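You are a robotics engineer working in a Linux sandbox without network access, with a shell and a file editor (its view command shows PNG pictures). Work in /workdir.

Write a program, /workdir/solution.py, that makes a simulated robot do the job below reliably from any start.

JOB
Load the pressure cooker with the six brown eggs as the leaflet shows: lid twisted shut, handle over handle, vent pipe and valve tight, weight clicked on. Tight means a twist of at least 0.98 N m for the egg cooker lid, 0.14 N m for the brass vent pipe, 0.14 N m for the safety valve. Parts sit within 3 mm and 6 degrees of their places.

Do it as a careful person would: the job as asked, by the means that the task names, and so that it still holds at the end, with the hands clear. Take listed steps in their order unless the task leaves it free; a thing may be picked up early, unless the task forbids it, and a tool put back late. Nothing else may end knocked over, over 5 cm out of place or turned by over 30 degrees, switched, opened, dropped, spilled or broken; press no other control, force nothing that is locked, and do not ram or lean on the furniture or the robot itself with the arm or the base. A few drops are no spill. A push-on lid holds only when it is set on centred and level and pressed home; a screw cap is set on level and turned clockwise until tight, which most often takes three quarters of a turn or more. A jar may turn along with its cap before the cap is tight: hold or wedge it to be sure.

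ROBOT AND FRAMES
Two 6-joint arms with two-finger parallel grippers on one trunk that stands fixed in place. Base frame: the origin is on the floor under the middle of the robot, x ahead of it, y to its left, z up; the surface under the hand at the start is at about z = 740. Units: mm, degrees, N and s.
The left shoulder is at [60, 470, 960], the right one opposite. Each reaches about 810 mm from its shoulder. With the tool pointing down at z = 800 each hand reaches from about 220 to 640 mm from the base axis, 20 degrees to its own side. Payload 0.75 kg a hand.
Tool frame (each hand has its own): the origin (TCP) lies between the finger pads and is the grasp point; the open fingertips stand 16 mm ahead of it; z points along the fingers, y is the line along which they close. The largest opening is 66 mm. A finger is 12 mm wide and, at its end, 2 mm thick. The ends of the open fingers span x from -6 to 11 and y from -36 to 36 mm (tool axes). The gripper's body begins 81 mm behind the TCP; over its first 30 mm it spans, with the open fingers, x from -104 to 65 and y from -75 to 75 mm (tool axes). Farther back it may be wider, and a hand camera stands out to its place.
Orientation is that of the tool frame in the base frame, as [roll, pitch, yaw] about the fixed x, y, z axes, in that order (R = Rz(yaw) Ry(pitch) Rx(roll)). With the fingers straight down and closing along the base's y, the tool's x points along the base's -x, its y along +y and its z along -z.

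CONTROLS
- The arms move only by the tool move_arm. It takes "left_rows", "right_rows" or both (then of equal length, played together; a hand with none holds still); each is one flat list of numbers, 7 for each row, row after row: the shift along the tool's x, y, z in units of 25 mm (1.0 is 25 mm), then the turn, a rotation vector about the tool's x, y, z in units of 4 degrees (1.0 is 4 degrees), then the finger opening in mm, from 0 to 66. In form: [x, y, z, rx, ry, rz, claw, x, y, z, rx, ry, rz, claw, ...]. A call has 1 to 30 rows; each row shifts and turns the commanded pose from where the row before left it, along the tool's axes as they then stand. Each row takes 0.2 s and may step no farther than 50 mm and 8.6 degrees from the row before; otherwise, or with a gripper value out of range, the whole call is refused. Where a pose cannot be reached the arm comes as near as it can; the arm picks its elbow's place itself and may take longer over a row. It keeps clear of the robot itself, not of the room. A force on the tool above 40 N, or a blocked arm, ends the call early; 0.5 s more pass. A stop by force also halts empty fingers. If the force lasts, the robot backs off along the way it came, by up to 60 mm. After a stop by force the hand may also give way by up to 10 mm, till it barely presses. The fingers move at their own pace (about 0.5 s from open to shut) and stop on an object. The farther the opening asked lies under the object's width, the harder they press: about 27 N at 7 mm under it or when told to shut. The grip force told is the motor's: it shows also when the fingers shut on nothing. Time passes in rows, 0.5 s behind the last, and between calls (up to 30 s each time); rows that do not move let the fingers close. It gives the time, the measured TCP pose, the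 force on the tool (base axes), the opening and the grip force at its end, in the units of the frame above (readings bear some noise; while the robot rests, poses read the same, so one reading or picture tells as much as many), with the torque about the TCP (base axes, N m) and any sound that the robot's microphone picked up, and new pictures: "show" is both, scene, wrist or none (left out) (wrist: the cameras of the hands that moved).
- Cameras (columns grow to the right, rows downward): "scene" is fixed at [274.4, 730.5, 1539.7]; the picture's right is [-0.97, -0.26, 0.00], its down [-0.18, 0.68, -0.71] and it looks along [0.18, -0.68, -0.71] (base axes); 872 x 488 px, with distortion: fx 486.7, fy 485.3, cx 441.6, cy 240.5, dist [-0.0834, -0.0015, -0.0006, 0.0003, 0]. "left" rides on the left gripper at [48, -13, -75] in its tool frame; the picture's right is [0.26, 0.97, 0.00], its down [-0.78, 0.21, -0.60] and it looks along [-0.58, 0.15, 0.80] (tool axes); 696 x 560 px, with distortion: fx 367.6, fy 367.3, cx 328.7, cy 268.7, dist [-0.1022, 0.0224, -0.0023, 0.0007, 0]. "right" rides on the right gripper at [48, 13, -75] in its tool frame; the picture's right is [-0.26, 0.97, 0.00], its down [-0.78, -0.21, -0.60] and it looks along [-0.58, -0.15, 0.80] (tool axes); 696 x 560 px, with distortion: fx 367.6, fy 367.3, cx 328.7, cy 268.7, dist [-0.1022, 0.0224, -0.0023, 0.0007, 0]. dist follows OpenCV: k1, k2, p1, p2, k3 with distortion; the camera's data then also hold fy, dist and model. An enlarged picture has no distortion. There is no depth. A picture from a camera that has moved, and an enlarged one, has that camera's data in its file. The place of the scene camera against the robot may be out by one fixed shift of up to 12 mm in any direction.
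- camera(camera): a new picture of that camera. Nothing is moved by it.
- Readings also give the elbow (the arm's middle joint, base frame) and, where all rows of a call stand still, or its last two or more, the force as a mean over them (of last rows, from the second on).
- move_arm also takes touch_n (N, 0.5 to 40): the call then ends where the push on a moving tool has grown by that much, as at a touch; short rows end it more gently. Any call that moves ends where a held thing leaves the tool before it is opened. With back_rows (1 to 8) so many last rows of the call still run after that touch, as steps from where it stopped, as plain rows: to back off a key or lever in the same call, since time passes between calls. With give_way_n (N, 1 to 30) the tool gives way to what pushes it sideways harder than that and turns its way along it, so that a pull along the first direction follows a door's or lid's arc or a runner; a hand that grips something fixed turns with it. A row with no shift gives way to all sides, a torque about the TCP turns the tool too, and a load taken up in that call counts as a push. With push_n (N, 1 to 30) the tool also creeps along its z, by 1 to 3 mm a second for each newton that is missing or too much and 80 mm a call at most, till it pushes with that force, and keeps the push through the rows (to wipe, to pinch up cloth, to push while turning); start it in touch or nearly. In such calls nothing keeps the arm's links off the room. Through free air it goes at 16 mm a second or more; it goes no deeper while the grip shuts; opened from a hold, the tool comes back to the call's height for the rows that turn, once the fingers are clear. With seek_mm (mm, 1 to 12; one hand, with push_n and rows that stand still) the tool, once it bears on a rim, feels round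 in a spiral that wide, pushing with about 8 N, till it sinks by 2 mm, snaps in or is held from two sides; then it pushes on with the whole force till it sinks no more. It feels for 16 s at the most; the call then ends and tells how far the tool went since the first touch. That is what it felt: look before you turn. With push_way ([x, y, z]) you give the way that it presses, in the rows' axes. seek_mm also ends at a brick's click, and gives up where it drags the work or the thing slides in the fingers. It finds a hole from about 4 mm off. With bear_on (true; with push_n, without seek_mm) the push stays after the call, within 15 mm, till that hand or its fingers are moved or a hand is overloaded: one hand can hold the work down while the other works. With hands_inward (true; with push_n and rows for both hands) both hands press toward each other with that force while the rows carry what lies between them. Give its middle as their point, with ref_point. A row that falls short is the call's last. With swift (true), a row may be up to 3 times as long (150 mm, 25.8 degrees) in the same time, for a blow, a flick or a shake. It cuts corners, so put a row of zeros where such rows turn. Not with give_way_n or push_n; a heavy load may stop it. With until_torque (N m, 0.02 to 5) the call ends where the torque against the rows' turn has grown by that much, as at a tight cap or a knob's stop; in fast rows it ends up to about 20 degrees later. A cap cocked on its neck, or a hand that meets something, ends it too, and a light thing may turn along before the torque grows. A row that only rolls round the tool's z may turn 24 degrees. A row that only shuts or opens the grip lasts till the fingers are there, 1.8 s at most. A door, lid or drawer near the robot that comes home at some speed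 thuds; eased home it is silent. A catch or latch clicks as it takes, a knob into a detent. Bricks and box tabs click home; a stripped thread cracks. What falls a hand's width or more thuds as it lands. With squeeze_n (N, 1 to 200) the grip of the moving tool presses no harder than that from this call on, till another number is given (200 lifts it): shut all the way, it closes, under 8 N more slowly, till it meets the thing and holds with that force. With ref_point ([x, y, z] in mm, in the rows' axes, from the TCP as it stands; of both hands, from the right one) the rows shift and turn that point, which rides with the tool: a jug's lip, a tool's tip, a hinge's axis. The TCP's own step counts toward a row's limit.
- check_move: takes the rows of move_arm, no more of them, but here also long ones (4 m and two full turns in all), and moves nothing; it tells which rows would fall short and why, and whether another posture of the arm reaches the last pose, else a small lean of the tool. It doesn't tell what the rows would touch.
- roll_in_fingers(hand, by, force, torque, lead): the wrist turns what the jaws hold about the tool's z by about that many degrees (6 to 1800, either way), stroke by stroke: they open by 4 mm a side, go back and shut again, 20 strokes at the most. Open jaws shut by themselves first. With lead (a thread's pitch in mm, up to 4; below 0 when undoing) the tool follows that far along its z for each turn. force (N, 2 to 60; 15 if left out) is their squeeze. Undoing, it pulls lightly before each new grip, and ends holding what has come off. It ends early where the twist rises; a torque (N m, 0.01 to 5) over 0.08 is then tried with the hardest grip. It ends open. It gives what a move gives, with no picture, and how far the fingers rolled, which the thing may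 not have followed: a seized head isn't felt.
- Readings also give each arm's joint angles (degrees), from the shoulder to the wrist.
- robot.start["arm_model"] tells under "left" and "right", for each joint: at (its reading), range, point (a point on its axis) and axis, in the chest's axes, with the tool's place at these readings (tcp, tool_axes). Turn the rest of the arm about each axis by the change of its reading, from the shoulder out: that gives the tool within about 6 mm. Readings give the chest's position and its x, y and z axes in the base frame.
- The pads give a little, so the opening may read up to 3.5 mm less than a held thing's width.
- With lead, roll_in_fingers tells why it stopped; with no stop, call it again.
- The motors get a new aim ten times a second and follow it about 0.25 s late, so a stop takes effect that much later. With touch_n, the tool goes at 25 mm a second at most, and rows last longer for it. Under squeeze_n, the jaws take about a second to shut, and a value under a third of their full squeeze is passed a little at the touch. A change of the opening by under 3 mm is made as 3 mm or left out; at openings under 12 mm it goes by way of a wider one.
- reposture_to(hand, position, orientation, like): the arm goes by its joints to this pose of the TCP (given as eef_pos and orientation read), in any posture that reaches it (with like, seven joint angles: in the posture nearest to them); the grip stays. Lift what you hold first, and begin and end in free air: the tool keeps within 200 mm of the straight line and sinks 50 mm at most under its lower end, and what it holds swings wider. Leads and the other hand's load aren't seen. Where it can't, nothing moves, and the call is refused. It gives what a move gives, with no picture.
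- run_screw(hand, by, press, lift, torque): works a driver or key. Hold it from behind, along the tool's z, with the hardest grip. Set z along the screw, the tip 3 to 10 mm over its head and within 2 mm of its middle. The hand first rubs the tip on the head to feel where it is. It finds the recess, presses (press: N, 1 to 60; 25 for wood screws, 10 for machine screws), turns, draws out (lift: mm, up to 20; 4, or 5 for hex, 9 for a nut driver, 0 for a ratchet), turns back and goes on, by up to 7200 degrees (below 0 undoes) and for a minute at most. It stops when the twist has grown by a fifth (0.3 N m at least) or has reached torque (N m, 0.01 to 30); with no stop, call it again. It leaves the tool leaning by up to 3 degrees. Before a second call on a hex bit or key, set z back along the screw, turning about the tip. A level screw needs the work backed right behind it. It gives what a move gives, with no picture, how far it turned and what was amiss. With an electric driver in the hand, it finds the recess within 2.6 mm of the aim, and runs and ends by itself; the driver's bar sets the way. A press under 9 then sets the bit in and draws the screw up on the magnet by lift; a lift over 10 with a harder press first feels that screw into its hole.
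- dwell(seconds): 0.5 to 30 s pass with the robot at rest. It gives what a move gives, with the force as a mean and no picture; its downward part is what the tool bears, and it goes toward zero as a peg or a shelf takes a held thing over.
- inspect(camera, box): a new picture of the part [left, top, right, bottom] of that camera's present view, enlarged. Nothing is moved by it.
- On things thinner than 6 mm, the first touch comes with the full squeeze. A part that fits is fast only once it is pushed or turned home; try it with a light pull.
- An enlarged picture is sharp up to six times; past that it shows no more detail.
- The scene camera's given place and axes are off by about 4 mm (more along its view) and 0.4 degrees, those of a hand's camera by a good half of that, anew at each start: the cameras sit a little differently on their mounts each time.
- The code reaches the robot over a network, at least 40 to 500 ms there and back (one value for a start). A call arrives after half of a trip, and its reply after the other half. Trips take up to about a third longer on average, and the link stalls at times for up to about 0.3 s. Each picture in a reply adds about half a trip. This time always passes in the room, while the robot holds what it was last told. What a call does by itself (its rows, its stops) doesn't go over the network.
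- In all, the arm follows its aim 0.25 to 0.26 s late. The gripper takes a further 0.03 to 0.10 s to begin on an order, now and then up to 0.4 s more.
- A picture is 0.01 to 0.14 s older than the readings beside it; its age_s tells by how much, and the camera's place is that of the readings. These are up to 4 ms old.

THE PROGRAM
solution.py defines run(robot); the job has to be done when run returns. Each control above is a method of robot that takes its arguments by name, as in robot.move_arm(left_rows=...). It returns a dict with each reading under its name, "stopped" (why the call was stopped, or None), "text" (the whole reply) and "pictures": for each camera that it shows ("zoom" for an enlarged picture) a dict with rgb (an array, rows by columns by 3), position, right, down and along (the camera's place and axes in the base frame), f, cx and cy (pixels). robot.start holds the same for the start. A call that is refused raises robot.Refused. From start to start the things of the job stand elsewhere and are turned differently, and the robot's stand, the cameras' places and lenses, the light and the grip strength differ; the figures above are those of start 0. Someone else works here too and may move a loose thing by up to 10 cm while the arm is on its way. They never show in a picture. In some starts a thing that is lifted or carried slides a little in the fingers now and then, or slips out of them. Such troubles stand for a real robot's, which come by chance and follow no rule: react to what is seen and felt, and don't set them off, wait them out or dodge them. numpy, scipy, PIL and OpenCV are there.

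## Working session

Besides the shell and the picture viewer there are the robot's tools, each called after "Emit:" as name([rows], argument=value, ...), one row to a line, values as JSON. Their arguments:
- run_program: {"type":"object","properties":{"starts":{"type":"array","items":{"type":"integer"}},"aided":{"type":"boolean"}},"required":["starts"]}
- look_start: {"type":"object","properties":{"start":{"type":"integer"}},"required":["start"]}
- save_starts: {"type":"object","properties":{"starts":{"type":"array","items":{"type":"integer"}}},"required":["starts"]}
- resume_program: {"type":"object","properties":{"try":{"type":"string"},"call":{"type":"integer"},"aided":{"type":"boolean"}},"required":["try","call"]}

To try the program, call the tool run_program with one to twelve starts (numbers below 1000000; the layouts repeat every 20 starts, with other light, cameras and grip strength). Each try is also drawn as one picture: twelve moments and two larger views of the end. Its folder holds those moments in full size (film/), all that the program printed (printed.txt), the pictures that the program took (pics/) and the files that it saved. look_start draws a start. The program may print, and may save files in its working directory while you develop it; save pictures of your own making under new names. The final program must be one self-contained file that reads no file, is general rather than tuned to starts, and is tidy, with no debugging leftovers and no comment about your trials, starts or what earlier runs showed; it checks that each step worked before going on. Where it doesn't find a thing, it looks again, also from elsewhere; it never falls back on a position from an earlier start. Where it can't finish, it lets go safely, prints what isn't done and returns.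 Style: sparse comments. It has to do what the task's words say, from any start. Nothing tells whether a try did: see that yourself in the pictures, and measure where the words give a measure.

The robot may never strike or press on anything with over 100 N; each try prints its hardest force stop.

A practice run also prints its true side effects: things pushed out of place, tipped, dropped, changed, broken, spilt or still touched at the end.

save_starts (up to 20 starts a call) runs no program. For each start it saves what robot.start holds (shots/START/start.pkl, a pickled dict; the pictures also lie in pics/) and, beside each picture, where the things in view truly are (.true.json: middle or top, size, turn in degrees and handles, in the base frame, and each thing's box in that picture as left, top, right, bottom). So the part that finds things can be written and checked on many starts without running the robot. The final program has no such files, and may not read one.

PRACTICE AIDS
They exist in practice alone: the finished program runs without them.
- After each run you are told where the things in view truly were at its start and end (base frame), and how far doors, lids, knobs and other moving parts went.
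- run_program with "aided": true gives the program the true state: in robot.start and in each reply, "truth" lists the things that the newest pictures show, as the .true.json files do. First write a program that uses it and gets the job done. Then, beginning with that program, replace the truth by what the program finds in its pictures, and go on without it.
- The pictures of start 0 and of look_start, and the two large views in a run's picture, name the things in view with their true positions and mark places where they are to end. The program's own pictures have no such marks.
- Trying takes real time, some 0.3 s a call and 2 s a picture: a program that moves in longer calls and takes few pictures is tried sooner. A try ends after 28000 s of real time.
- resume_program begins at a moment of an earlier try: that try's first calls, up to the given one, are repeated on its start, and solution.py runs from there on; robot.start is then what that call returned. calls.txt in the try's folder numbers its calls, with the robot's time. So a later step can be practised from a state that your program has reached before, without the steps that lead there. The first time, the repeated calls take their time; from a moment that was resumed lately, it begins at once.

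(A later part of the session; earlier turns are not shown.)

```bash
cd /workdir; cat src/g_job.py
```

```text
# ---------------------------------------------------------------- the job

class Job(Cell):
    HITCH, PIVOT = 178.0, 30.0
    EGG_LEAN, EGG_SEAT, HOLES = -6.0, 17.2, (0, 120, 240, 60, 180, 300)
    TWIST, LEVER = 24.8, 150.0
    TIGHT = 0.21

    def work(self):
        steps = [('finding the parts', self.survey), ('the rack into the pot', self.load_rack),
                 *[(f'egg {k + 1} into the rack', partial(self.load_egg, k)) for k in range(6)],
                 ('checking rack and eggs', self.check_load),
                 ('the lid onto the pot', self.put_lid_on), ('twisting the lid shut', self.shut_lid),
                 ('screwing the vent pipe in', partial(self.screw_in, self.pipe, CENTRE_BOSS)),
                 ('screwing the safety valve in', partial(self.screw_in, self.valve, VALVE_BOSS)),
                 ('clicking the weight on', self.fit_weight)]
        steps = steps[self.done:self.upto]  # dev
        try:
            while steps:
                self.persist(steps[0][1])
                steps.pop(0)
                self.mark(steps)  # dev
        except (Trouble, self.robot.Refused) as trouble:
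            print(f'Stopped: {trouble}. Not done: ' + ', '.join(name for name, _ in steps))
        for _ in range(3):
            with suppress(Trouble, self.robot.Refused):
                return self.recover()
        print('Not done: taking the hands clear')

    def persist(self, step):
        for self.attempt in range(7):
            try:
                if self.attempt:
                    self.recover()
                    self.retrieve()
                return step()
            except Mishap as mishap:
                print(f'Again: {mishap}')
        raise Trouble('too many attempts')

    def demand(self, met, fault):
        """A fine tolerance is worth two more attempts; after them the fault is only told."""
        if not met and self.attempt < 2:
            raise Mishap(fault)
        if not met:
            print(f'Not right: {fault}')

    # ------------------------------------------------------------ sliding the pot

    def station(self, arm, reach, others):
        """The free place nearest to the pot where `arm` reaches all over it."""
        ring = np.vstack([lathe([(95, z)], 36) for z in (5, 17, 30)])
        stands = np.array([part.home[:3, 3] for part in (*self.eggs, self.pipe, self.valve)])
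        places = [np.array([x, y, BOARD]) for x in stands[:, 0].min() + np.arange(55, 160, 5)
                  for y in range(-300, 301, 5)]
        for place in sorted(places, key=lambda place: span(place - self.pot.place)
                            + 12 * max(0, span(place - arm.shoulder) - reach)):
            if (min(span(place - stand) for stand in stands) > 130
                    and min(thing.distance(ring + place).min() for thing in others) > 14):
                return place
        raise Trouble('there is no room for the pot')

    def grip_pot(self):
        grips = [down([self.HITCH, 0, 76], 180, lean) for lean in (0, -12, -24, 12)]
        self.grasp(self.right, self.pot, grips, 29, 30)
        self.hitch = inverse(self.right.pose) @ self.pot.pose

    def slide_pot(self, place, yaw=None):
        """Slides the gripped pot like a trailer: along its handle, or about a point just beyond its middle."""
        arm, pot = self.right, self.pot

        def pivot():
            return pot.place - self.PIVOT * heading(pot.yaw)

        def move(shift, turn):
            start, centre = flat([*pot.place[:2], BOARD], pot.yaw) @ inverse(self.hitch), pivot()
            count = int(max(span(shift) / 10, abs(turn) / 3)) + 1
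            poses = [moved(turned(start, centre, turn * k / count * UP), shift * k / count) for k in range(1, count + 1)]
            arm.haul(poses)
            if span(arm.lag) > 5:
                arm.haul([moved(poses[-1], arm.lag[:3] * [part, part, 0]) for part in (0.5, 1)])
            reached = arm.pose @ self.hitch
            pot.put(flat([*reached[:2, 3], BOARD], bearing(reached[:3, 0])), 5, 3, 0.4, 0.4)

        way = place - self.PIVOT * heading(pot.yaw if yaw is None else yaw) - pivot()
        if span(way) > 17:
            move(np.zeros(3), wrap(bearing(way) - pot.yaw, 180))
            move(heading(pot.yaw) * (way @ heading(pot.yaw)), 0)
        if yaw is not None:
            move(np.zeros(3), wrap(yaw - pot.yaw))
        arm.relax()
        arm.fingers(56, 2)
        arm.rise(90)
        yaw = pot.yaw - 180
        self.travel(arm, arm.near(down([*(pot.place - 170 * heading(yaw))[:2], 1020], yaw, 5)))
        self.find(arm, pot)
        self.note('slid', pot)  # dev

    def skew(self):
        """At 30, the hand would have to face its own shoulder over one hole, which the wrist cannot do."""
        return wrap(self.pot.yaw - bearing(self.pot.place - self.right.shoulder), 60)

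    def fetch_pot(self):
        """Brings every hole in the pot within the right arm's reach."""
        pot, others = self.pot, (self.lid, self.rack, self.weight, *self.eggs)
        for _ in range(4):
            place = pot.place
            if span(place - self.right.shoulder) > 548:
                place = self.station(self.right, 522, [thing for thing in others if not self.in_pot(thing)])
            there = span(place - pot.place) < 22
            if there and abs(self.skew()) < 15:
                return
            self.grip_pot()
            self.slide_pot(*((pot.place, pot.yaw - self.skew()) if there else (place,)))
        raise Trouble('the pot does not come within reach')

    # ------------------------------------------------------------ rack and eggs

    def rack_turn(self):
        return wrap(self.rack.yaw - self.pot.yaw - 30, 60)

    def rack_centred(self):
        return span(self.rack.place - self.pot.place) < 2.3 and abs(self.rack_turn()) < 2.5

    def load_rack(self):
        arm, rack, pot = self.right, self.rack, self.pot
        self.fetch_pot()
        inside = self.in_pot(rack) and rack.place[2] < BOARD + FLOOR + 6
        outward = bearing(rack.place - arm.shoulder) - rack.yaw
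        grips = [down([0, 0, 86], outward + turn, lean) @ frame([-3, 0, 0])
                 for lean in (0, 12, 24) for turn in (0, 30, -30)]
        self.pick(arm, rack, grips, 12 if inside else 120)
        self.watch(self.left, pot.place, -75)
        self.find(self.left, pot)
        yaw = rack.yaw - self.rack_turn() - pot.yaw

        def hand(height):
            return flat(pot.place + height * UP, pot.yaw + yaw) @ inverse(rack.local)

        if not inside:
            self.travel(arm, hand(POT_TOP + 35), 25)
            self.sees(arm)
            if not self.find(self.left, pot):
                raise Mishap('the pot was moved')
        if inside or arm.lower(hand(60)) and self.sees(arm, rack) and arm.lower(hand(FLOOR + 12)):
            self.sees(arm)
            arm.settle(hand(FLOOR + 8), 0.7)
            arm.lower(hand(FLOOR), 6, 3)
        self.sees(arm)
        self.note('set down', rack)  # dev
        if rack.place[2] > BOARD + FLOOR + 6:
            raise Mishap('the rack does not go down into the pot')
        self.release(arm, 45, pot)
        rack.put(flat([*rack.place[:2], pot.place[2] + FLOOR], rack.yaw), 1.5, 2, 0.5, 0.2, pot)
        arm.rise(90)
        self.look(self.left)
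        self.park(self.left)
        seen = rack in self.look(arm)
        self.note(f'left {rack.local[:3, 3]} {self.rack_turn():.1f}', rack)  # dev
        self.note('left', pot)  # dev
        self.demand(seen and self.rack_centred(), 'the rack is not centred in the pot')

    def hole(self, number):
        """Where an egg sits, and the way from there to the pot's middle."""
        way = heading(self.pot.yaw + 30 + self.rack_turn() + self.HOLES[number])
        return self.rack.place + HOLE_RING * way + (PLATE + self.EGG_SEAT) * UP, bearing(-way)

    def egg_seated(self, number, lean):
        return norm(self.eggs[number].place - self.hole(number)[0]) < 3 and tilt(self.eggs[number].pose) < lean

    def egg_grips(self, number):
        """Between other eggs, only fingers that reach less deep have room to open."""
        egg, shoulder, (place, inward) = self.eggs[number], self.right.shoulder, self.hole(number)
        if self.in_pot(egg):
            first = bearing(self.pot.place - egg.place)
        else:
            first = bearing(egg.place - shoulder) + np.clip(wrap(inward - bearing(place - shoulder)), -130, 130)
        crowded = self.in_pot(egg) or any(span(other.place - place) < 75 for other in self.eggs)
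        return [down([0, 0, -1.5], first + turn, self.EGG_LEAN) @ frame([-1, 0, -10] if crowded else [-3, 0, -7])
                for turn in sorted(range(-180, 180, 15), key=abs)]

    def load_egg(self, number):
        arm, egg = self.right, self.eggs[number]
        self.fetch_pot()
        self.pick(arm, egg, self.egg_grips(number), 45)

        def hand(height):
            place, yaw = self.hole(number)
            pose = down([0, 0, 0], yaw, self.EGG_LEAN)
            if tilt(pose @ egg.local) > 3.5:
                return arm.carrying(place + height * UP, yaw)
            return moved(pose, place + height * UP - apply(pose, egg.local[:3, 3]))

        if not self.in_pot(egg):
            self.bring(arm, partial(hand, 100), self.pot, 28)
        self.bring(arm, partial(hand, 55), self.pot, 12)
        self.note(f'over room {self.room(arm, hand(0), 50, self.rack, 0):.1f} {egg.local[:3, 3]}', egg)  # dev
        self.demand(self.room(arm, hand(0), 50, self.rack, 0) > -1, 'the egg sits badly in the fingers')
        if arm.lower(hand(10)):
            arm.settle(hand(6), 0.8)
            arm.lower(hand(0), 1, 3)
        self.note(f'set down {egg.place - self.hole(number)[0]}', egg)  # dev
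        if norm(egg.place - self.hole(number)[0]) > 5:
            self.sees(arm)
            if norm(egg.place - self.hole(number)[0]) > 5:
                raise Mishap('the egg does not go into its hole')
        self.release(arm, 50, self.rack, lean=4)
        self.rack.disturb(0.2)
        arm.rise(8, 5)
        arm.rise(90, 10)
        seen = egg in self.look(arm)
        self.note(f'left {seen} {egg.place - self.hole(number)[0]}', egg)  # dev
        self.demand(seen and self.egg_seated(number, 9), f'egg {number + 1} does not sit in its hole')

    def check_load(self):
        """Only a slanting view shows whether an egg leans, so the pot is looked into from three sides."""
        arm, pot, seen = self.right, self.pot, []
        self.fetch_pot()
        for egg in self.eggs:
            self.world.loosen(egg.slot, [1, 1, 0.5, 4, 4, 0])
        for turn in (120, 0, -120):
            self.watch(arm, pot.place, bearing(pot.place - arm.shoulder) + self.skew() + turn, 45, 905)
            seen += self.look(arm)
        for egg in self.eggs: self.note(f'checked {egg in seen} {egg.place - self.hole(self.eggs.index(egg))[0]}', egg)  # dev
        self.note(f'checked {self.rack.local[:3, 3]} {self.rack_turn():.1f}', self.rack)  # dev
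        self.note('checked', pot)  # dev
        if self.rack not in seen and not self.find(arm, pot):
            raise Mishap('the pot was moved')
        redo = [partial(self.load_egg, number) for number, egg in enumerate(self.eggs)
                if not (egg in seen and self.egg_seated(number, 5))] + [self.load_rack] * (not self.rack_centred())
        if redo and self.attempt < 2:
            for step in redo:
                self.persist(step)
            raise Mishap('rack and eggs have been set right and need another look')
        self.demand(not redo, 'an egg leans, or the rack is off the middle')

    # ------------------------------------------------------------ the lid

    def twist(self):
        """How far the lid's handle still stands from the pot's."""
        return wrap(self.lid.yaw - self.pot.yaw)

    def put_lid_on(self):
        """The left hand lifts the lid out of the way, and the right slides the pot under it."""
        arm, lid, pot = self.left, self.lid, self.pot
        if lid.holder:
            self.park(self.right)
        place = self.station(arm, 530, [self.weight])
        yaw = bearing(self.right.shoulder - place) + 25
        away = span(place - pot.place) > 35 or abs(wrap(pot.yaw - yaw)) > 20
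        if away:
            self.grip_pot()
        grips = [down([65, 0, 40.5], 0, lean) @ frame([-3, 0, -12]) for lean in (15, 25)]
        self.pick(arm, lid, grips, 60 if lid.holder else 150)
        if away:
            self.slide_pot(place, yaw)
        self.watch(self.right, pot.place, pot.yaw + 150, 250, 980)
        self.find(self.right, pot)

        def hand(height):
            return flat(pot.place + (LID_SEAT + height) * UP, pot.yaw + self.TWIST) @ inverse(lid.local)

        arm.go(arm.near(hand(65)), 20)
        arm.go(hand(40), 8)
        self.sees(arm)
        if not self.find(self.right, pot):
            raise Mishap('the pot was moved')
        self.note('over', lid)  # dev
        arm.lower(hand(22))
        self.look(self.right)
        self.note('close', lid)  # dev
        arm.settle(hand(14))
        arm.lower(hand(0), 6, 5)
        self.note('set down', lid)  # dev
        self.release(arm, 50, pot, 1.5, 1.5, 3, 1.5)
        arm.rise(70, 10)
        seen = lid in self.look(self.right) + self.look(arm)
        self.note(f'released {lid.local[:3, 3]} {self.twist():.1f}', lid)  # dev
        self.note('released', pot)  # dev
        self.demand(seen and span(lid.local[:3, 3]) < 7 and lid.local[2, 3] < LID_SEAT + 4 and tilt(lid.local) < 1.6
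                    and abs(self.twist() - self.TWIST) < 2, 'the lid does not sit on the pot')
        self.world.pin(lid, LID_SEAT * UP)

    def turn_lid(self, goal, leans):
        """The left hand holds the pot's ear while the right pushes the lid's handle round towards `goal`."""
        arm, lid, pot = self.right, self.lid, self.pot
        ears = [down([-117, 0, 79], 0, lean) @ frame([-3, 0, -13]) for lean in (25, 35)]
        self.grasp(self.left, pot, ears, 59, 45)
        self.reach(arm, lid, [down([self.LEVER, 0, 36], 180, lean) for lean in leans], 44, 45)
        start, centre, turn = arm.pose, pot.place, goal - self.twist()
        self.note('ready', lid)  # dev
        arc = [turned(start, centre, angle * UP) for angle in np.linspace(0, turn, 25)[1:]]
        arm.haul([pose for pose in arc if arm.posture(pose) is not None])
        self.note('turning', lid)  # dev
        self.note('turning', pot)  # dev
        lid.put(pot.pose @ flat(LID_SEAT * UP, goal - 6 * np.sign(turn)), 0.5, 4, 0.5, 0.2, pot)
        pot.disturb()
        arm.relax()
        arm.fingers(66)
        self.left.fingers(66, 2)
        self.left.rise(70)
        arm.rise(60)
        self.look(self.left)
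        self.look(arm)
        self.note('turned', lid)  # dev
        self.note('turned', pot)  # dev

    def squeeze_handles(self, radius=140.0, roll=14.0):
        """Shuts the fingers across both handles, rolled so that the lid's can pass the pot's. Returns the twist left."""
        arm, lid, pot = self.right, self.lid, self.pot
        tips = np.array([radius, (radius * np.radians(self.twist()) + 6) / 2, 79])
        grips = [turned(down(tips, 180, lean) @ frame([-3, 0, -17.5]), tips, [roll, 0, 0]) for lean in (0, 12)]
        self.reach(arm, pot, grips, 66, 45)
        arm.shut(20)
        arm.relax()
        arm.shut(20)
        twist = (arm.gap - 38.4) / 2.5
        self.note(f'tight {twist}', lid)  # dev
        self.note('tight', pot)  # dev
        lid.put(pot.pose @ flat(LID_SEAT * UP, twist), 0.5, 1.5, 0.5, 0.2, pot)
        pot.disturb()
        arm.fingers(66, 2)
        arm.rise(85)
        return twist

    def shut_lid(self):
        """A lid whose thread has not taken lets its handle pass the pot's; it is set on anew."""
        for _ in range(3):
            if self.twist() > 8:
                self.turn_lid(-6, (0, 12, 24))
        twist = self.squeeze_handles() if self.twist() < 10 else self.twist()
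        if -2.6 < twist < (3.3 if self.attempt < 2 else 5.5):
            return self.seal(twist)
        if twist > 0:
            self.turn_lid(self.TWIST + 12, (24, 12))
        self.persist(self.put_lid_on)
        raise Mishap("the lid did not come tight with its handle over the pot's")

    def seal(self, twist):
        """From now on the lid stands for the whole cooker."""
        lid, pot = self.lid, self.pot
        lid.put(flat([*lid.place[:2], BOARD + LID_SEAT], pot.yaw + twist), 3, 3, 0.5)
        pot.put(lid.pose @ flat(-LID_SEAT * UP, -twist), 0, 0, 0, 0, lid)
        lid.rest, pot.watched = LID_SEAT, False
        for thing in (self.rack, *self.eggs):
            thing.shown = False
        self.look(self.right)

    # ------------------------------------------------------------ pipe, valve and weight

    def boss(self, at):
        return apply(self.lid.pose, at)

    def insert(self, at, turn, entry, rest):
        """Lowers the held part over a boss. It touches at the height `entry` and should sink to `rest`."""
        arm, part = self.left, self.left.load

        def hand(height, aside=0):
            place = self.boss(at)
            return arm.carrying(place + height * UP + aside, bearing(place - arm.shoulder) + turn)

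        self.bring(arm, partial(hand, entry + 50), self.lid, 25)
        for attempt in range(5):
            self.bring(arm, partial(hand, entry + 22), self.lid, 8)
            self.note('over', part)  # dev
            self.note('over', self.lid)  # dev
            aside = 1.5 * (attempt > 1) * heading(120 * attempt)
            arm.lower(hand(entry + 4, aside), step=6)
            arm.settle(hand(entry + 3, aside))
            arm.lower(hand(rest, aside), 8, 3, 4)
            self.note(f'in {part.place - self.boss(at)}', part)  # dev
            if part.place[2] - self.boss(at)[2] < (entry + rest) / 2:
                return
        raise Mishap(f'the {part.name} does not go in')

    def collar_grips(self, part):
        outward = bearing(part.place - self.left.shoulder) - bearing(self.footing(part)[:3, 0])
        yaws = sorted(range(30, 360, 60), key=lambda yaw: abs(wrap(yaw - outward - 40)))
        return [down([0, 0, 2], yaw) @ frame([-0.7, 0, -17.5]) for yaw in yaws]

    def run_down(self):
        """Turns the gripped part as far as the wrist goes. False where it begins to bind."""
        return self.left.roll(self.left.q[5] + 164, 11.3, until_torque=0.12)

    def tighten(self):
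        """Turns the gripped part on in small steps. Returns the twist that it came to take."""
        arm, twists = self.left, [0.0, 0.0]
        while len(twists) < 22 and arm.q[5] > -168 and np.mean(twists[-2:]) < self.TIGHT:
            twists.append(arm.wrench(2))
        print('twists', np.round(twists, 2).tolist(), arm.gap)  # dev
        return np.convolve(twists, [0.5, 0.5]).max()

    def start_screw(self, part, at):
        arm = self.left
        self.pick(arm, part, self.collar_grips(part), 40)
        for _ in range(3):
            self.insert(at, 150, STUD, 4.5)
            if tilt(part.local) > 4:
                raise Mishap(f'the {part.name} has turned in the fingers')
            self.run_down()
            self.lid.disturb(0.3)
            self.sees(arm)
            self.note(f'started {part.place - self.boss(at)}', part)  # dev
            if part.place[2] - self.boss(at)[2] < 5 or arm.strain(9) < 4:
                arm.relax()
                self.release(arm, 36, self.lid)
                return
        raise Mishap(f'the thread of the {part.name} does not take')

    def regrip(self, part, at):
        """Rolls the open hand back by sixths of a turn and takes the part by its collar."""
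        arm = self.left
        arm.roll(-60 * ((168 - arm.q[5]) // 60))
        self.lid.disturb(0.6)
        if not {part, self.lid} & set(self.look(arm)):
            raise Mishap(f'the {part.name} is not between the fingers')
        tips = [*part.place[:2], self.boss(at)[2] + 2.5]
        arm.settle(down(tips, bearing(-arm.pose[:3, 0])) @ frame([-0.5, 0, -17.5]))
        arm.relax()
        arm.shut(200)
        if abs(arm.gap - part.width) > 4.5:
            self.lose(arm, part)
            raise Mishap(f'the grip on the {part.name} missed')

    def screw_in(self, part, at):
        arm, lid = self.left, self.lid
        self.park(self.right)

        def seat(yaw):
            part.put(flat(self.boss(at) + 1.5 * UP, yaw), 0.5, 3, 1.5, holder=lid)

        if norm(part.place - self.boss(at)) < 10:
            seat(part.yaw)
            on_lid = inverse(self.footing(lid)) @ self.footing(part)
            self.reach(arm, lid, [on_lid @ grip for grip in self.collar_grips(part)], 36, 40)
        else:
            self.start_screw(part, at)
        twist = 0.0
        for _ in range(12):
            seat(bearing(arm.pose[:3, 1]))
            self.regrip(part, at)
            twist = self.tighten() if twist > 0.08 or not self.run_down() else 0.0
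            self.note(f'turn {twist:.2f}', part)  # dev
            held = abs(arm.gap - part.width) < 4.5
            arm.relax()
            arm.fingers(36)
            seat(bearing(arm.pose[:3, 1]))
            if not held:
                raise Mishap(f'the {part.name} has left the fingers')
            if twist >= self.TIGHT:
                break
        else:
            raise Trouble(f'the {part.name} does not get tight')
        arm.rise(70)
        lid.disturb(1.5)
        self.find(arm, lid)
        self.note(f'tight {part.place - self.boss(at)}', part)  # dev
        self.note('tight', lid)  # dev
        self.demand(norm(part.place - self.boss(at)) < 2.5, f'the {part.name} is not down on its boss')

    def fit_weight(self):
        arm, weight = self.left, self.weight
        if weight.holder is not self.lid:
            outward = bearing(weight.place - arm.shoulder)
            yaws = sorted(range(0, 360, 15), key=lambda yaw: abs(wrap(yaw - outward)))
            grips = [down([0, 0, height], yaw, lean) @ frame([-1.5, 0, -17.5])
                     for lean in (0, 15, 30, 48) for height in (7, 13) for yaw in yaws]
            self.pick(arm, weight, grips, 40)
            arm.snapped = False
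            self.insert(CENTRE_BOSS, 40, PIPE_TOP, 15)
            self.release(arm, 44, self.lid, 0.7, 2, 2)
            arm.rise(50)

        def hand(height):
            top = self.boss(CENTRE_BOSS)
            top[2] = weight.heights()[1] + height
            return down(top, bearing(top - arm.shoulder)) @ frame([-3, 0, -17.5])

        for force in (27, 30, 33):
            self.bring(arm, partial(hand, 30), self.lid, 20)
            arm.fingers(0, 3)
            arm.lower(hand(4))
            arm.settle(hand(3))
            arm.lower(hand(0), 6, 3)
            self.note('to press', weight)  # dev
            arm.press(force)
            self.note('pressed', weight)  # dev
            arm.rise(100)
            if arm.snapped:
                break
        else:
            raise Trouble('the weight does not click')
        self.find(arm, self.lid)
        self.note(f'end {weight.place - self.boss(CENTRE_BOSS)}', weight)  # dev
```

Emit:
run_program(starts=[49,50,51,52,53,54], aided=true)

```text
start 49: the program ran to its end; ended at 1223 s after 842 calls; force stops 0; side effects: none; picture: runs/043_start49/film.png
truly, at the start (base frame, mm): egg rack middle [570.0, -275.0, 797.0], turned -90.0 degrees; brown egg middle [433.0, -270.0, 785.0], turned -90.0 degrees; brown egg middle [433.0, -335.0, 785.0], turned -90.0 degrees; brown egg middle [433.0, -400.0, 785.0], turned -90.0 degrees; brown egg middle [371.0, -270.0, 785.0], turned -90.0 degrees; brown egg middle [371.0, -335.0, 785.0], turned -90.0 degrees; brown egg middle [371.0, -400.0, 785.0], turned -90.0 degrees; egg cooker lid middle [502.0, 236.0, 779.0], turned -55.0 degrees; brass vent pipe middle [380.0, 370.0, 777.0], turned -90.0 degrees; safety valve middle [380.0,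 305.0, 768.0], turned -90.0 degrees; whistle weight middle [380.0, 240.0, 770.0], turned -90.0 degrees; egg cooker pot middle [508.0, -51.0, 802.0], turned -50.0 degrees; cooker parts board middle [500.0, -20.0, 754.0], turned -90.0 degrees
truly, at the end (base frame, mm): egg rack middle [457.0, -102.0, 801.0], turned -106.0 degrees; brown egg middle [513.0, -88.0, 791.0], turned -45.0 degrees; brown egg middle [416.0, -61.0, 791.0], turned -82.0 degrees; brown egg middle [497.0, -144.0, 791.0], turned 78.0 degrees; brown egg middle [472.0, -46.0, 791.0], turned -83.0 degrees; brown egg middle [401.0, -117.0, 791.0], turned -56.0 degrees; egg cooker lid middle [502.0, 237.0, 779.0], turned -55.0 degrees; brass vent pipe middle [380.0, 370.0, 777.0], turned -90.0 degrees; safety valve middle [380.0, 305.0, 768.0], turned -90.0 degrees; whistle weight middle [380.0, 240.0, 770.0], turned -90.0 degrees; egg cooker pot middle [423.0, -138.0, 802.0], turned -45.0 degrees
[94] Again: the rack is not centred in the pot
step 2 done at t=200/200 attempt 1
[457] Again: the hand does not get to the egg
[520] Again: the hand does not get to the egg
[582] Again: the hand does not get to the egg
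[646] Again: the hand does not get to the egg
[709] Again: the hand does not get to the egg
[772] Again: the hand does not get to the egg
[835] Again: the hand does not get to the egg
[835] Stopped: too many attempts. Not done: checking rack and eggs
calls 842 looks 139 cpu 118 wall 1673

start 50: the program ran to its end; ended at 881 s after 628 calls; force stops 0; side effects: none; picture: runs/043_start50/film.png
truly, at the start (base frame, mm): egg rack middle [570.0, -275.0, 797.0], turned -90.0 degrees; brown egg middle [433.0, -270.0, 785.0], turned -90.0 degrees; brown egg middle [433.0, -335.0, 785.0], turned -90.0 degrees; brown egg middle [433.0, -400.0, 785.0], turned -90.0 degrees; brown egg middle [371.0, -270.0, 785.0], turned -90.0 degrees; brown egg middle [371.0, -335.0, 785.0], turned -90.0 degrees; brown egg middle [371.0, -400.0, 785.0], turned -90.0 degrees; egg cooker lid middle [502.0, 237.0, 779.0], turned -55.0 degrees; brass vent pipe middle [380.0, 370.0, 777.0], turned -90.0 degrees; safety valve middle [380.0, 305.0, 768.0], turned -90.0 degrees; whistle weight middle [380.0, 240.0, 770.0], turned -90.0 degrees; egg cooker pot middle [508.0, -51.0, 802.0], turned -50.0 degrees; cooker parts board middle [500.0, -20.0, 754.0], turned -90.0 degrees
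truly, at the end (base frame, mm): egg rack middle [444.0, -115.0, 801.0], turned -104.0 degrees; brown egg middle [430.0, -171.0, 791.0], turned 41.0 degrees; brown egg middle [500.0, -100.0, 791.0], turned -45.0 degrees; brown egg middle [403.0, -75.0, 791.0], turned -80.0 degrees; brown egg middle [486.0, -156.0, 791.0], turned 109.0 degrees; brown egg middle [459.0, -59.0, 791.0], turned -114.0 degrees; brown egg middle [388.0, -131.0, 791.0], turned -56.0 degrees; egg cooker lid middle [502.0, 237.0, 779.0], turned -55.0 degrees; egg cooker pot middle [411.0, -150.0, 802.0], turned -44.0 degrees
[441] Again: the egg does not go into its hole
[469] stand up 38.35602407611607 15.000000000000018 23.356024076116054
[489] Again: the egg does not sit well in the hand
[516] stand up 53.5417179050193 25.000000000000004 28.54171790501928
[600] Again: rack and eggs have been set right and need another look
step 9 done at t=865/865 attempt 1
calls 628 looks 102 cpu 73 wall 1289

start 51: the program ran to its end; ended at 491 s after 377 calls; force stops 0; side effects: none; picture: runs/043_start51/film.png
truly, at the start (base frame, mm): egg rack middle [570.0, -275.0, 797.0], turned -90.0 degrees; brown egg middle [433.0, -270.0, 785.0], turned -90.0 degrees; brown egg middle [433.0, -335.0, 785.0], turned -90.0 degrees; brown egg middle [433.0, -400.0, 785.0], turned -90.0 degrees; brown egg middle [371.0, -270.0, 785.0], turned -90.0 degrees; brown egg middle [371.0, -335.0, 785.0], turned -90.0 degrees; brown egg middle [371.0, -400.0, 785.0], turned -90.0 degrees; egg cooker lid middle [502.0, 236.0, 779.0], turned -55.0 degrees; brass vent pipe middle [380.0, 370.0, 777.0], turned -90.0 degrees; safety valve middle [380.0, 305.0, 768.0], turned -90.0 degrees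; whistle weight middle [380.0, 240.0, 770.0], turned -90.0 degrees; egg cooker pot middle [508.0, -51.0, 802.0], turned -50.0 degrees; cooker parts board middle [500.0, -20.0, 754.0], turned -90.0 degrees
truly, at the end (base frame, mm): egg rack middle [457.0, -111.0, 801.0], turned -103.0 degrees; brown egg middle [512.0, -94.0, 791.0], turned -42.0 degrees; brown egg middle [415.0, -72.0, 791.0], turned -82.0 degrees; brown egg middle [500.0, -151.0, 791.0], turned 90.0 degrees; brown egg middle [470.0, -55.0, 791.0], turned -87.0 degrees; brown egg middle [402.0, -128.0, 791.0], turned -57.0 degrees; egg cooker lid middle [502.0, 236.0, 779.0], turned -55.0 degrees; brass vent pipe middle [380.0, 370.0, 777.0], turned -90.0 degrees; safety valve middle [380.0, 305.0, 768.0], turned -90.0 degrees; whistle weight middle [380.0, 240.0, 770.0], turned -90.0 degrees; egg cooker pot middle [425.0, -147.0, 802.0], turned -42.0 degrees
step 9 done at t=477/477 attempt 0
calls 377 looks 61 cpu 40 wall 730

start 52: the program ran to its end; ended at 601 s after 488 calls; force stops 0; side effects: none; picture: runs/043_start52/film.png
truly, at the start (base frame, mm): egg rack middle [570.0, -275.0, 797.0], turned -90.0 degrees; brown egg middle [433.0, -270.0, 785.0], turned -90.0 degrees; brown egg middle [433.0, -335.0, 785.0], turned -90.0 degrees; brown egg middle [433.0, -400.0, 785.0], turned -90.0 degrees; brown egg middle [371.0, -270.0, 785.0], turned -90.0 degrees; brown egg middle [371.0, -335.0, 785.0], turned -90.0 degrees; brown egg middle [371.0, -400.0, 785.0], turned -90.0 degrees; egg cooker lid middle [502.0, 236.0, 779.0], turned -55.0 degrees; brass vent pipe middle [380.0, 370.0, 777.0], turned -90.0 degrees; safety valve middle [380.0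, 305.0, 768.0], turned -90.0 degrees; whistle weight middle [380.0, 240.0, 770.0], turned -90.0 degrees; egg cooker pot middle [508.0, -51.0, 802.0], turned -50.0 degrees; cooker parts board middle [500.0, -20.0, 754.0], turned -90.0 degrees
truly, at the end (base frame, mm): egg rack middle [434.0, -112.0, 801.0], turned -108.0 degrees; brown egg middle [417.0, -167.0, 791.0], turned 28.0 degrees; brown egg middle [491.0, -100.0, 791.0], turned -48.0 degrees; brown egg middle [395.0, -69.0, 791.0], turned -80.0 degrees; brown egg middle [473.0, -155.0, 791.0], turned 140.0 degrees; brown egg middle [452.0, -57.0, 791.0], turned -92.0 degrees; brown egg middle [377.0, -125.0, 791.0], turned -55.0 degrees; egg cooker lid middle [502.0, 236.0, 779.0], turned -55.0 degrees; brass vent pipe middle [380.0, 370.0, 777.0], turned -90.0 degrees; safety valve middle [380.0, 305.0, 768.0], turned -90.0 degrees; whistle weight middle [380.0, 240.0, 770.0], turned -90.0 degrees; egg cooker pot middle [399.0, -146.0, 802.0], turned -47.0 degrees
[88] Again: the rack does not go down into the pot
[172] Again: the rack is not centred in the pot
[214] Not right: the rack is not centred in the pot
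step 2 done at t=269/269 attempt 2
step 9 done at t=588/588 attempt 0
calls 488 looks 81 cpu 59 wall 960

start 53: the program ran to its end; ended at 578 s after 380 calls; force stops 0; side effects: none; picture: runs/043_start53/film.png
truly, at the start (base frame, mm): egg rack middle [570.0, -275.0, 797.0], turned -90.0 degrees; brown egg middle [433.0, -270.0, 785.0], turned -90.0 degrees; brown egg middle [433.0, -335.0, 785.0], turned -90.0 degrees; brown egg middle [433.0, -400.0, 785.0], turned -90.0 degrees; brown egg middle [371.0, -270.0, 785.0], turned -90.0 degrees; brown egg middle [371.0, -335.0, 785.0], turned -90.0 degrees; brown egg middle [371.0, -400.0, 785.0], turned -90.0 degrees; egg cooker lid middle [502.0, 236.0, 779.0], turned -55.0 degrees; brass vent pipe middle [380.0, 370.0, 777.0], turned -90.0 degrees; safety valve middle [380.0, 305.0, 768.0], turned -90.0 degrees; whistle weight middle [380.0, 240.0, 770.0], turned -90.0 degrees; egg cooker pot middle [508.0, -51.0, 802.0], turned -50.0 degrees; cooker parts board middle [500.0, -20.0, 754.0], turned -90.0 degrees
truly, at the end (base frame, mm): egg rack middle [448.0, -108.0, 801.0], turned -107.0 degrees; brown egg middle [432.0, -164.0, 791.0], turned 40.0 degrees; brown egg middle [505.0, -95.0, 791.0], turned -46.0 degrees; brown egg middle [408.0, -66.0, 791.0], turned -82.0 degrees; brown egg middle [488.0, -150.0, 791.0], turned -101.0 degrees; brown egg middle [465.0, -52.0, 791.0], turned -90.0 degrees; brown egg middle [392.0, -122.0, 791.0], turned -57.0 degrees; egg cooker lid middle [502.0, 236.0, 779.0], turned -55.0 degrees; brass vent pipe middle [380.0, 370.0, 777.0], turned -90.0 degrees; safety valve middle [380.0, 305.0, 768.0], turned -90.0 degrees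; whistle weight middle [380.0, 240.0, 770.0], turned -90.0 degrees; egg cooker pot middle [413.0, -143.0, 802.0], turned -46.0 degrees
step 9 done at t=559/559 attempt 0
calls 380 looks 61 cpu 43 wall 860

start 54: the program ran to its end; ended at 504 s after 369 calls; force stops 0; side effects: none; picture: runs/043_start54/film.png
truly, at the start (base frame, mm): egg rack middle [570.0, -275.0, 797.0], turned -90.0 degrees; brown egg middle [433.0, -270.0, 785.0], turned -90.0 degrees; brown egg middle [433.0, -335.0, 785.0], turned -90.0 degrees; brown egg middle [433.0, -400.0, 785.0], turned -90.0 degrees; brown egg middle [371.0, -270.0, 785.0], turned -90.0 degrees; brown egg middle [371.0, -335.0, 785.0], turned -90.0 degrees; brown egg middle [371.0, -400.0, 785.0], turned -90.0 degrees; egg cooker lid middle [502.0, 237.0, 779.0], turned -55.0 degrees; brass vent pipe middle [380.0, 370.0, 777.0], turned -90.0 degrees; safety valve middle [380.0, 305.0, 768.0], turned -90.0 degrees; whistle weight middle [380.0, 240.0, 770.0], turned -90.0 degrees; egg cooker pot middle [508.0, -51.0, 802.0], turned -50.0 degrees; cooker parts board middle [500.0, -20.0, 754.0], turned -90.0 degrees
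truly, at the end (base frame, mm): egg rack middle [448.0, -108.0, 801.0], turned -107.0 degrees; brown egg middle [431.0, -164.0, 791.0], turned 25.0 degrees; brown egg middle [505.0, -95.0, 791.0], turned -46.0 degrees; brown egg middle [408.0, -66.0, 791.0], turned -82.0 degrees; brown egg middle [488.0, -151.0, 791.0], turned -85.0 degrees; brown egg middle [465.0, -53.0, 791.0], turned -92.0 degrees; brown egg middle [391.0, -121.0, 791.0], turned -56.0 degrees; egg cooker lid middle [502.0, 237.0, 779.0], turned -55.0 degrees; brass vent pipe middle [380.0, 370.0, 777.0], turned -90.0 degrees; safety valve middle [380.0, 305.0, 768.0], turned -90.0 degrees; whistle weight middle [380.0, 240.0, 770.0], turned -90.0 degrees; egg cooker pot middle [412.0, -142.0, 802.0], turned -47.0 degrees
step 9 done at t=488/488 attempt 0
calls 369 looks 61 cpu 40 wall 742
```

```bash
cd /workdir; for s in 49 50 51 52 53 54; do echo == $s; grep -h "NOTE checked" runs/043_start$s/log.txt | cut -c1-210 | head -16; done
```

```text
== 49
   NOTE checked True [-0.2  0.1  0.4]: egg est [ 425.6 -165.8  791. ] yaw 130.0 tilt 2.5 [-1.7  1.8] | true [ 430. -169.  791.] yaw 0 tilt 0 z [763.0, 819.0] 
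   NOTE checked True [ 0.   0.2 -0. ]: egg est [497.4 -95.2 790.6] yaw 43.8 tilt 0.8 [ 0.5 -0.6] | true [502. -99. 791.] yaw 0 tilt 1 z [763.0, 820.0] 
   NOTE checked True [-0.2  0.2 -0.2]: egg est [400.3 -68.4 790.5] yaw 8.0 tilt 1.9 [-0.1  1.9] | true [405. -71. 791.] yaw 0 tilt 1 z [763.0, 820.0] 
   NOTE checked True [-0.  -0.  -0.2]: egg est [ 481.9 -151.3  790.5] yaw 167.8 tilt 0.7 [ 0.7 -0.1] | true [ 486. -154.  791.] yaw 0 tilt 0 z [763.0, 819.0] 
   NOTE checked True [-0.7  0.7 -0.2]: egg est [456.  -53.4 790.4] yaw 0.9 tilt 5.3 [-4.7  2.3] | true [461. -57. 791.] yaw 0 tilt 4 z [761.0, 821.0] 
   NOTE checked True [-0.4  0.2  0. ]: egg est [ 384.7 -124.4  790.7] yaw 34.7 tilt 2.3 [-1.4 -1.9] | true [ 389. -127.  791.] yaw 0 tilt 1 z [762.0, 820.0] 
   NOTE checked [-0.3 -1.   4. ] -0.3: rack est [ 441.2 -110.   755.4] yaw 314.6 tilt 0.2 [-0.2  0.1] | true [ 446. -113.  756.] yaw 254 tilt 0 z [756.0, 846.0] 
   NOTE checked: pot est [ 441.7 -110.9  751.5] yaw 224.9 tilt 0.1 [-0.1  0.1] | true [ 446.3 -113.7  752. ] yaw 225 tilt 0 z [752.0, 852.0] 
== 50
   NOTE checked True [-0.3  0.1  0.5]: egg est [ 431.2 -173.4  791.3] yaw 130.6 tilt 1.4 [1. 1.] | true [ 427. -175.  791.] yaw 0 tilt 1 z [763.0, 819.0] 
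   NOTE checked True [-0.1 -0.2 -0.1]: egg est [ 501.1 -101.4  790.8] yaw 40.0 tilt 1.4 [-1.2 -0.7] | true [ 497. -103.  791.] yaw 0 tilt 1 z [763.0, 820.0] 
   NOTE checked True [-0.1  0.1  0. ]: egg est [403.7 -76.8 790.9] yaw 8.5 tilt 0.6 [0.3 0.6] | true [400. -78. 791.] yaw 0 tilt 0 z [763.0, 819.0] 
   NOTE checked True [-0.5 -0.2  0.3]: egg est [ 486.7 -157.7  791.1] yaw 189.9 tilt 0.5 [0.5 0.1] | true [ 482. -159.  791.] yaw 0 tilt 1 z [763.0, 819.0] 
   NOTE checked True [-0.5 -0.4  0.1]: egg est [459.  -61.3 790.9] yaw 1.2 tilt 5.3 [-4.3 -3.1] | true [455. -63. 791.] yaw 0 tilt 5 z [761.0, 822.0] 
   NOTE checked True [-0.3  0.2  0.1]: egg est [ 389.4 -133.   791. ] yaw 34.0 tilt 0.2 [-0.1 -0.2] | true [ 385. -134.  791.] yaw 0 tilt 0 z [763.0, 819.0] 
   NOTE checked [-0.  -0.2  4. ] 0.1: rack est [ 445.5 -117.2  755.7] yaw 316.0 tilt 0.1 [-0.1  0. ] | true [ 441. -119.  756.] yaw 255 tilt 0 z [756.0, 846.0] 
   NOTE checked: pot est [ 445.6 -117.3  751.6] yaw 225.9 tilt 0.1 [-0.1  0. ] | true [ 440.7 -119.1  752. ] yaw 226 tilt 0 z [752.0, 852.0] 
   NOTE checked True [-0.4 -0.   0.4]: egg est [ 434.  -170.7  791.2] yaw 130.6 tilt 1.8 [1.3 1.2] | true [ 430. -171.  791.] yaw 0 tilt 1 z [763.0, 819.0] 
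   NOTE checked True [-0.1 -0.6 -0. ]: egg est [503.9 -98.8 790.7] yaw 40.3 tilt 2.1 [-0.9 -1.9] | true [ 500. -100.  791.] yaw 0 tilt 2 z [762.0, 820.0] 
   NOTE checked True [-0.4 -0.1 -0. ]: egg est [406.2 -74.3 790.7] yaw 8.7 tilt 1.0 [-0.8 -0.5] | true [403. -75. 791.] yaw 0 tilt 2 z [762.0, 820.0] 
   NOTE checked True [-0.5 -0.4  0.3]: egg est [ 489.6 -154.9  791. ] yaw 189.7 tilt 0.7 [-0.6 -0.5] | true [ 486. -156.  791.] yaw 0 tilt 1 z [763.0, 819.0] 
   NOTE checked True [-0. -0.  0.]: egg est [462.3 -58.  790.7] yaw 313.7 tilt 0.3 [0.1 0.3] | true [459. -59. 791.] yaw 0 tilt 1 z [763.0, 820.0] 
   NOTE checked True [-0.4  0.1  0.2]: egg est [ 392.3 -130.3  790.9] yaw 34.5 tilt 0.5 [0.5 0.1] | true [ 388. -131.  791.] yaw 0 tilt 0 z [763.0, 819.0] 
   NOTE checked [ 0.4 -0.1  3.9] -0.1: rack est [ 448.4 -114.3  755.5] yaw 316.1 tilt 0.2 [-0.2  0. ] | true [ 444. -115.  756.] yaw 256 tilt 0 z [756.0, 846.0] 
   NOTE checked: pot est [ 448.7 -114.2  751.6] yaw 226.2 tilt 0.2 [-0.2  0. ] | true [ 444.7 -115.1  752. ] yaw 226 tilt 0 z [752.0, 852.0] 
== 51
   NOTE checked True [ 0.  -0.3  0.2]: egg est [ 435.2 -173.9  791.3] yaw 129.0 tilt 1.1 [-0.1  1.1] | true [ 444. -168.  791.] yaw 0 tilt 0 z [763.0, 819.0] 
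   NOTE checked True [-0.2  0.1 -0.4]: egg est [ 504.  -100.6  790.8] yaw 47.4 tilt 2.9 [-2.9  0.4] | true [512. -94. 791.] yaw 0 tilt 2 z [762.0, 820.0] 
   NOTE checked True [-0.2 -0.2  0.1]: egg est [406.3 -77.5 791.3] yaw 8.0 tilt 0.5 [ 0.4 -0.4] | true [415. -72. 791.] yaw 0 tilt 0 z [763.0, 819.0] 
   NOTE checked True [ 0.2 -0.4 -0.3]: egg est [ 490.9 -157.5  790.8] yaw 182.8 tilt 2.4 [ 2.2 -0.9] | true [ 500. -151.  791.] yaw 0 tilt 2 z [762.0, 820.0] 
   NOTE checked True [-0.1 -0.1  0. ]: egg est [462.  -60.9 791.2] yaw 3.2 tilt 1.0 [-0.5 -0.8] | true [470. -55. 791.] yaw 0 tilt 1 z [763.0, 820.0] 
   NOTE checked True [-0.1 -0.   0.2]: egg est [ 393.  -133.8  791.3] yaw 33.4 tilt 2.2 [-0.4 -2.1] | true [ 402. -128.  791.] yaw 0 tilt 0 z [763.0, 819.0] 
   NOTE checked [ 0.2 -0.   4.1] -0.9: rack est [ 448.7 -117.2  755.9] yaw 16.6 tilt 0.1 [-0.  -0.1] | true [ 457. -111.  756.] yaw 257 tilt 0 z [756.0, 846.0] 
   NOTE checked: pot est [ 448.8 -117.1  751.9] yaw 227.4 tilt 0.1 [ 0.  -0.1] | true [ 457.5 -111.   752. ] yaw 228 tilt 0 z [752.0, 852.0] 
== 52
   NOTE checked True [0.1 0.1 0.4]: egg est [ 416.9 -165.5  791.3] yaw 118.8 tilt 1.7 [-0.4  1.7] | true [ 417. -167.  791.] yaw 0 tilt 1 z [763.0, 820.0] 
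   NOTE checked True [ 0.  -0.1  0.1]: egg est [490.9 -97.9 791. ] yaw 43.1 tilt 1.9 [-1.  -1.7] | true [ 491. -100.  791.] yaw 0 tilt 2 z [762.0, 820.0] 
   NOTE checked True [0.  0.1 0.3]: egg est [395.  -67.4 791.1] yaw 10.1 tilt 1.3 [1.2 0.4] | true [395. -69. 791.] yaw 0 tilt 0 z [763.0, 819.0] 
   NOTE checked True [ 0.1  0.1 -0.2]: egg est [ 473.5 -153.   790.6] yaw 231.1 tilt 2.1 [2.  0.7] | true [ 473. -155.  791.] yaw 0 tilt 1 z [763.0, 820.0] 
   NOTE checked True [0.1 0.1 0.2]: egg est [451.7 -54.9 791. ] yaw 0.4 tilt 1.0 [-0.8 -0.6] | true [452. -57. 791.] yaw 0 tilt 1 z [763.0, 819.0] 
   NOTE checked True [-0.4  0.1  0.3]: egg est [ 377.2 -122.8  791.2] yaw 37.1 tilt 3.4 [-2.5 -2.3] | true [ 377. -125.  791.] yaw 0 tilt 3 z [762.0, 820.0] 
   NOTE checked [ 0.1 -1.4  4.1] -0.3: rack est [ 434.2 -110.3  755.6] yaw 12.5 tilt 0.2 [-0.2 -0. ] | true [ 434. -112.  756.] yaw 252 tilt 0 z [756.0, 846.0] 
   NOTE checked: pot est [ 435.2 -111.2  751.5] yaw 222.8 tilt 0.2 [-0.1  0.1] | true [ 434.5 -112.9  752. ] yaw 223 tilt 0 z [752.0, 852.0] 
== 53
   NOTE checked True [-0.3  0.1  0.4]: egg est [ 427.2 -160.9  791.4] yaw 130.9 tilt 1.8 [0.1 1.8] | true [ 432. -164.  791.] yaw 0 tilt 1 z [763.0, 819.0] 
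   NOTE checked True [-0.2  0.1  0.2]: egg est [499.3 -91.  791.1] yaw 44.5 tilt 1.6 [-1.5  0.7] | true [505. -95. 791.] yaw 0 tilt 1 z [763.0, 820.0] 
   NOTE checked True [-0.3 -0.1  0.1]: egg est [402.6 -63.7 791.1] yaw 8.0 tilt 1.3 [-1.3  0.5] | true [408. -66. 791.] yaw 0 tilt 1 z [763.0, 820.0] 
   NOTE checked True [-0.2  0.   0. ]: egg est [ 483.4 -146.8  790.9] yaw 350.1 tilt 1.8 [1.8 0.4] | true [ 488. -150.  791.] yaw 0 tilt 0 z [763.0, 819.0] 
   NOTE checked True [-0.1  0.2  0.2]: egg est [459.  -49.2 791.1] yaw 0.1 tilt 2.1 [-1.2  1.7] | true [465. -52. 791.] yaw 0 tilt 2 z [762.0, 820.0] 
   NOTE checked True [-0.4  0.2  0.5]: egg est [ 386.7 -119.2  791.4] yaw 33.8 tilt 2.9 [-2.5 -1.5] | true [ 392. -122.  791.] yaw 0 tilt 3 z [762.0, 821.0] 
   NOTE checked [-1.  -0.3  4. ] -0.2: rack est [ 443.3 -105.2  755.7] yaw 314.1 tilt 0.1 [-0.1  0. ] | true [ 448. -108.  756.] yaw 253 tilt 0 z [756.0, 846.0] 
   NOTE checked: pot est [ 442.7 -106.1  751.7] yaw 224.4 tilt 0.0 [-0. -0.] | true [ 447.9 -109.3  752. ] yaw 224 tilt 0 z [752.0, 852.0] 
== 54
   NOTE checked True [-0.1  0.1  0.4]: egg est [ 428.4 -165.2  791.3] yaw 115.5 tilt 1.1 [-0.7  0.9] | true [ 431. -164.  791.] yaw 0 tilt 0 z [763.0, 819.0] 
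   NOTE checked True [-0.   0.1 -0.1]: egg est [502.3 -97.  790.8] yaw 43.7 tilt 1.1 [-0.   1.1] | true [505. -95. 791.] yaw 0 tilt 1 z [763.0, 819.0] 
   NOTE checked True [-0.2  0.1  0.2]: egg est [406.2 -67.2 791.1] yaw 7.7 tilt 1.0 [0.1 0.9] | true [408. -66. 791.] yaw 0 tilt 1 z [763.0, 819.0] 
   NOTE checked True [ 0.1 -0.1  0. ]: egg est [ 485.2 -152.6  791. ] yaw 3.7 tilt 2.1 [ 2.1 -0.1] | true [ 488. -151.  791.] yaw 0 tilt 2 z [762.0, 820.0] 
   NOTE checked True [-0.2 -0.1  0.1]: egg est [462.7 -54.6 791. ] yaw 359.3 tilt 2.7 [-2.1 -1.7] | true [465. -53. 791.] yaw 0 tilt 3 z [762.0, 820.0] 
   NOTE checked True [-0.2  0.2  0.2]: egg est [ 388.9 -122.4  791.1] yaw 33.6 tilt 2.0 [-1.1 -1.7] | true [ 391. -121.  791.] yaw 0 tilt 1 z [763.0, 820.0] 
   NOTE checked [-0.7 -0.1  3.9] 0.5: rack est [ 445.7 -109.8  755.7] yaw 12.8 tilt 0.1 [-0.1  0. ] | true [ 448. -108.  756.] yaw 253 tilt 0 z [756.0, 846.0] 
   NOTE checked: pot est [ 445.3 -110.4  751.8] yaw 222.3 tilt 0.1 [-0.1  0. ] | true [ 447.5 -108.9  752. ] yaw 223 tilt 0 z [752.0, 852.0] 
```

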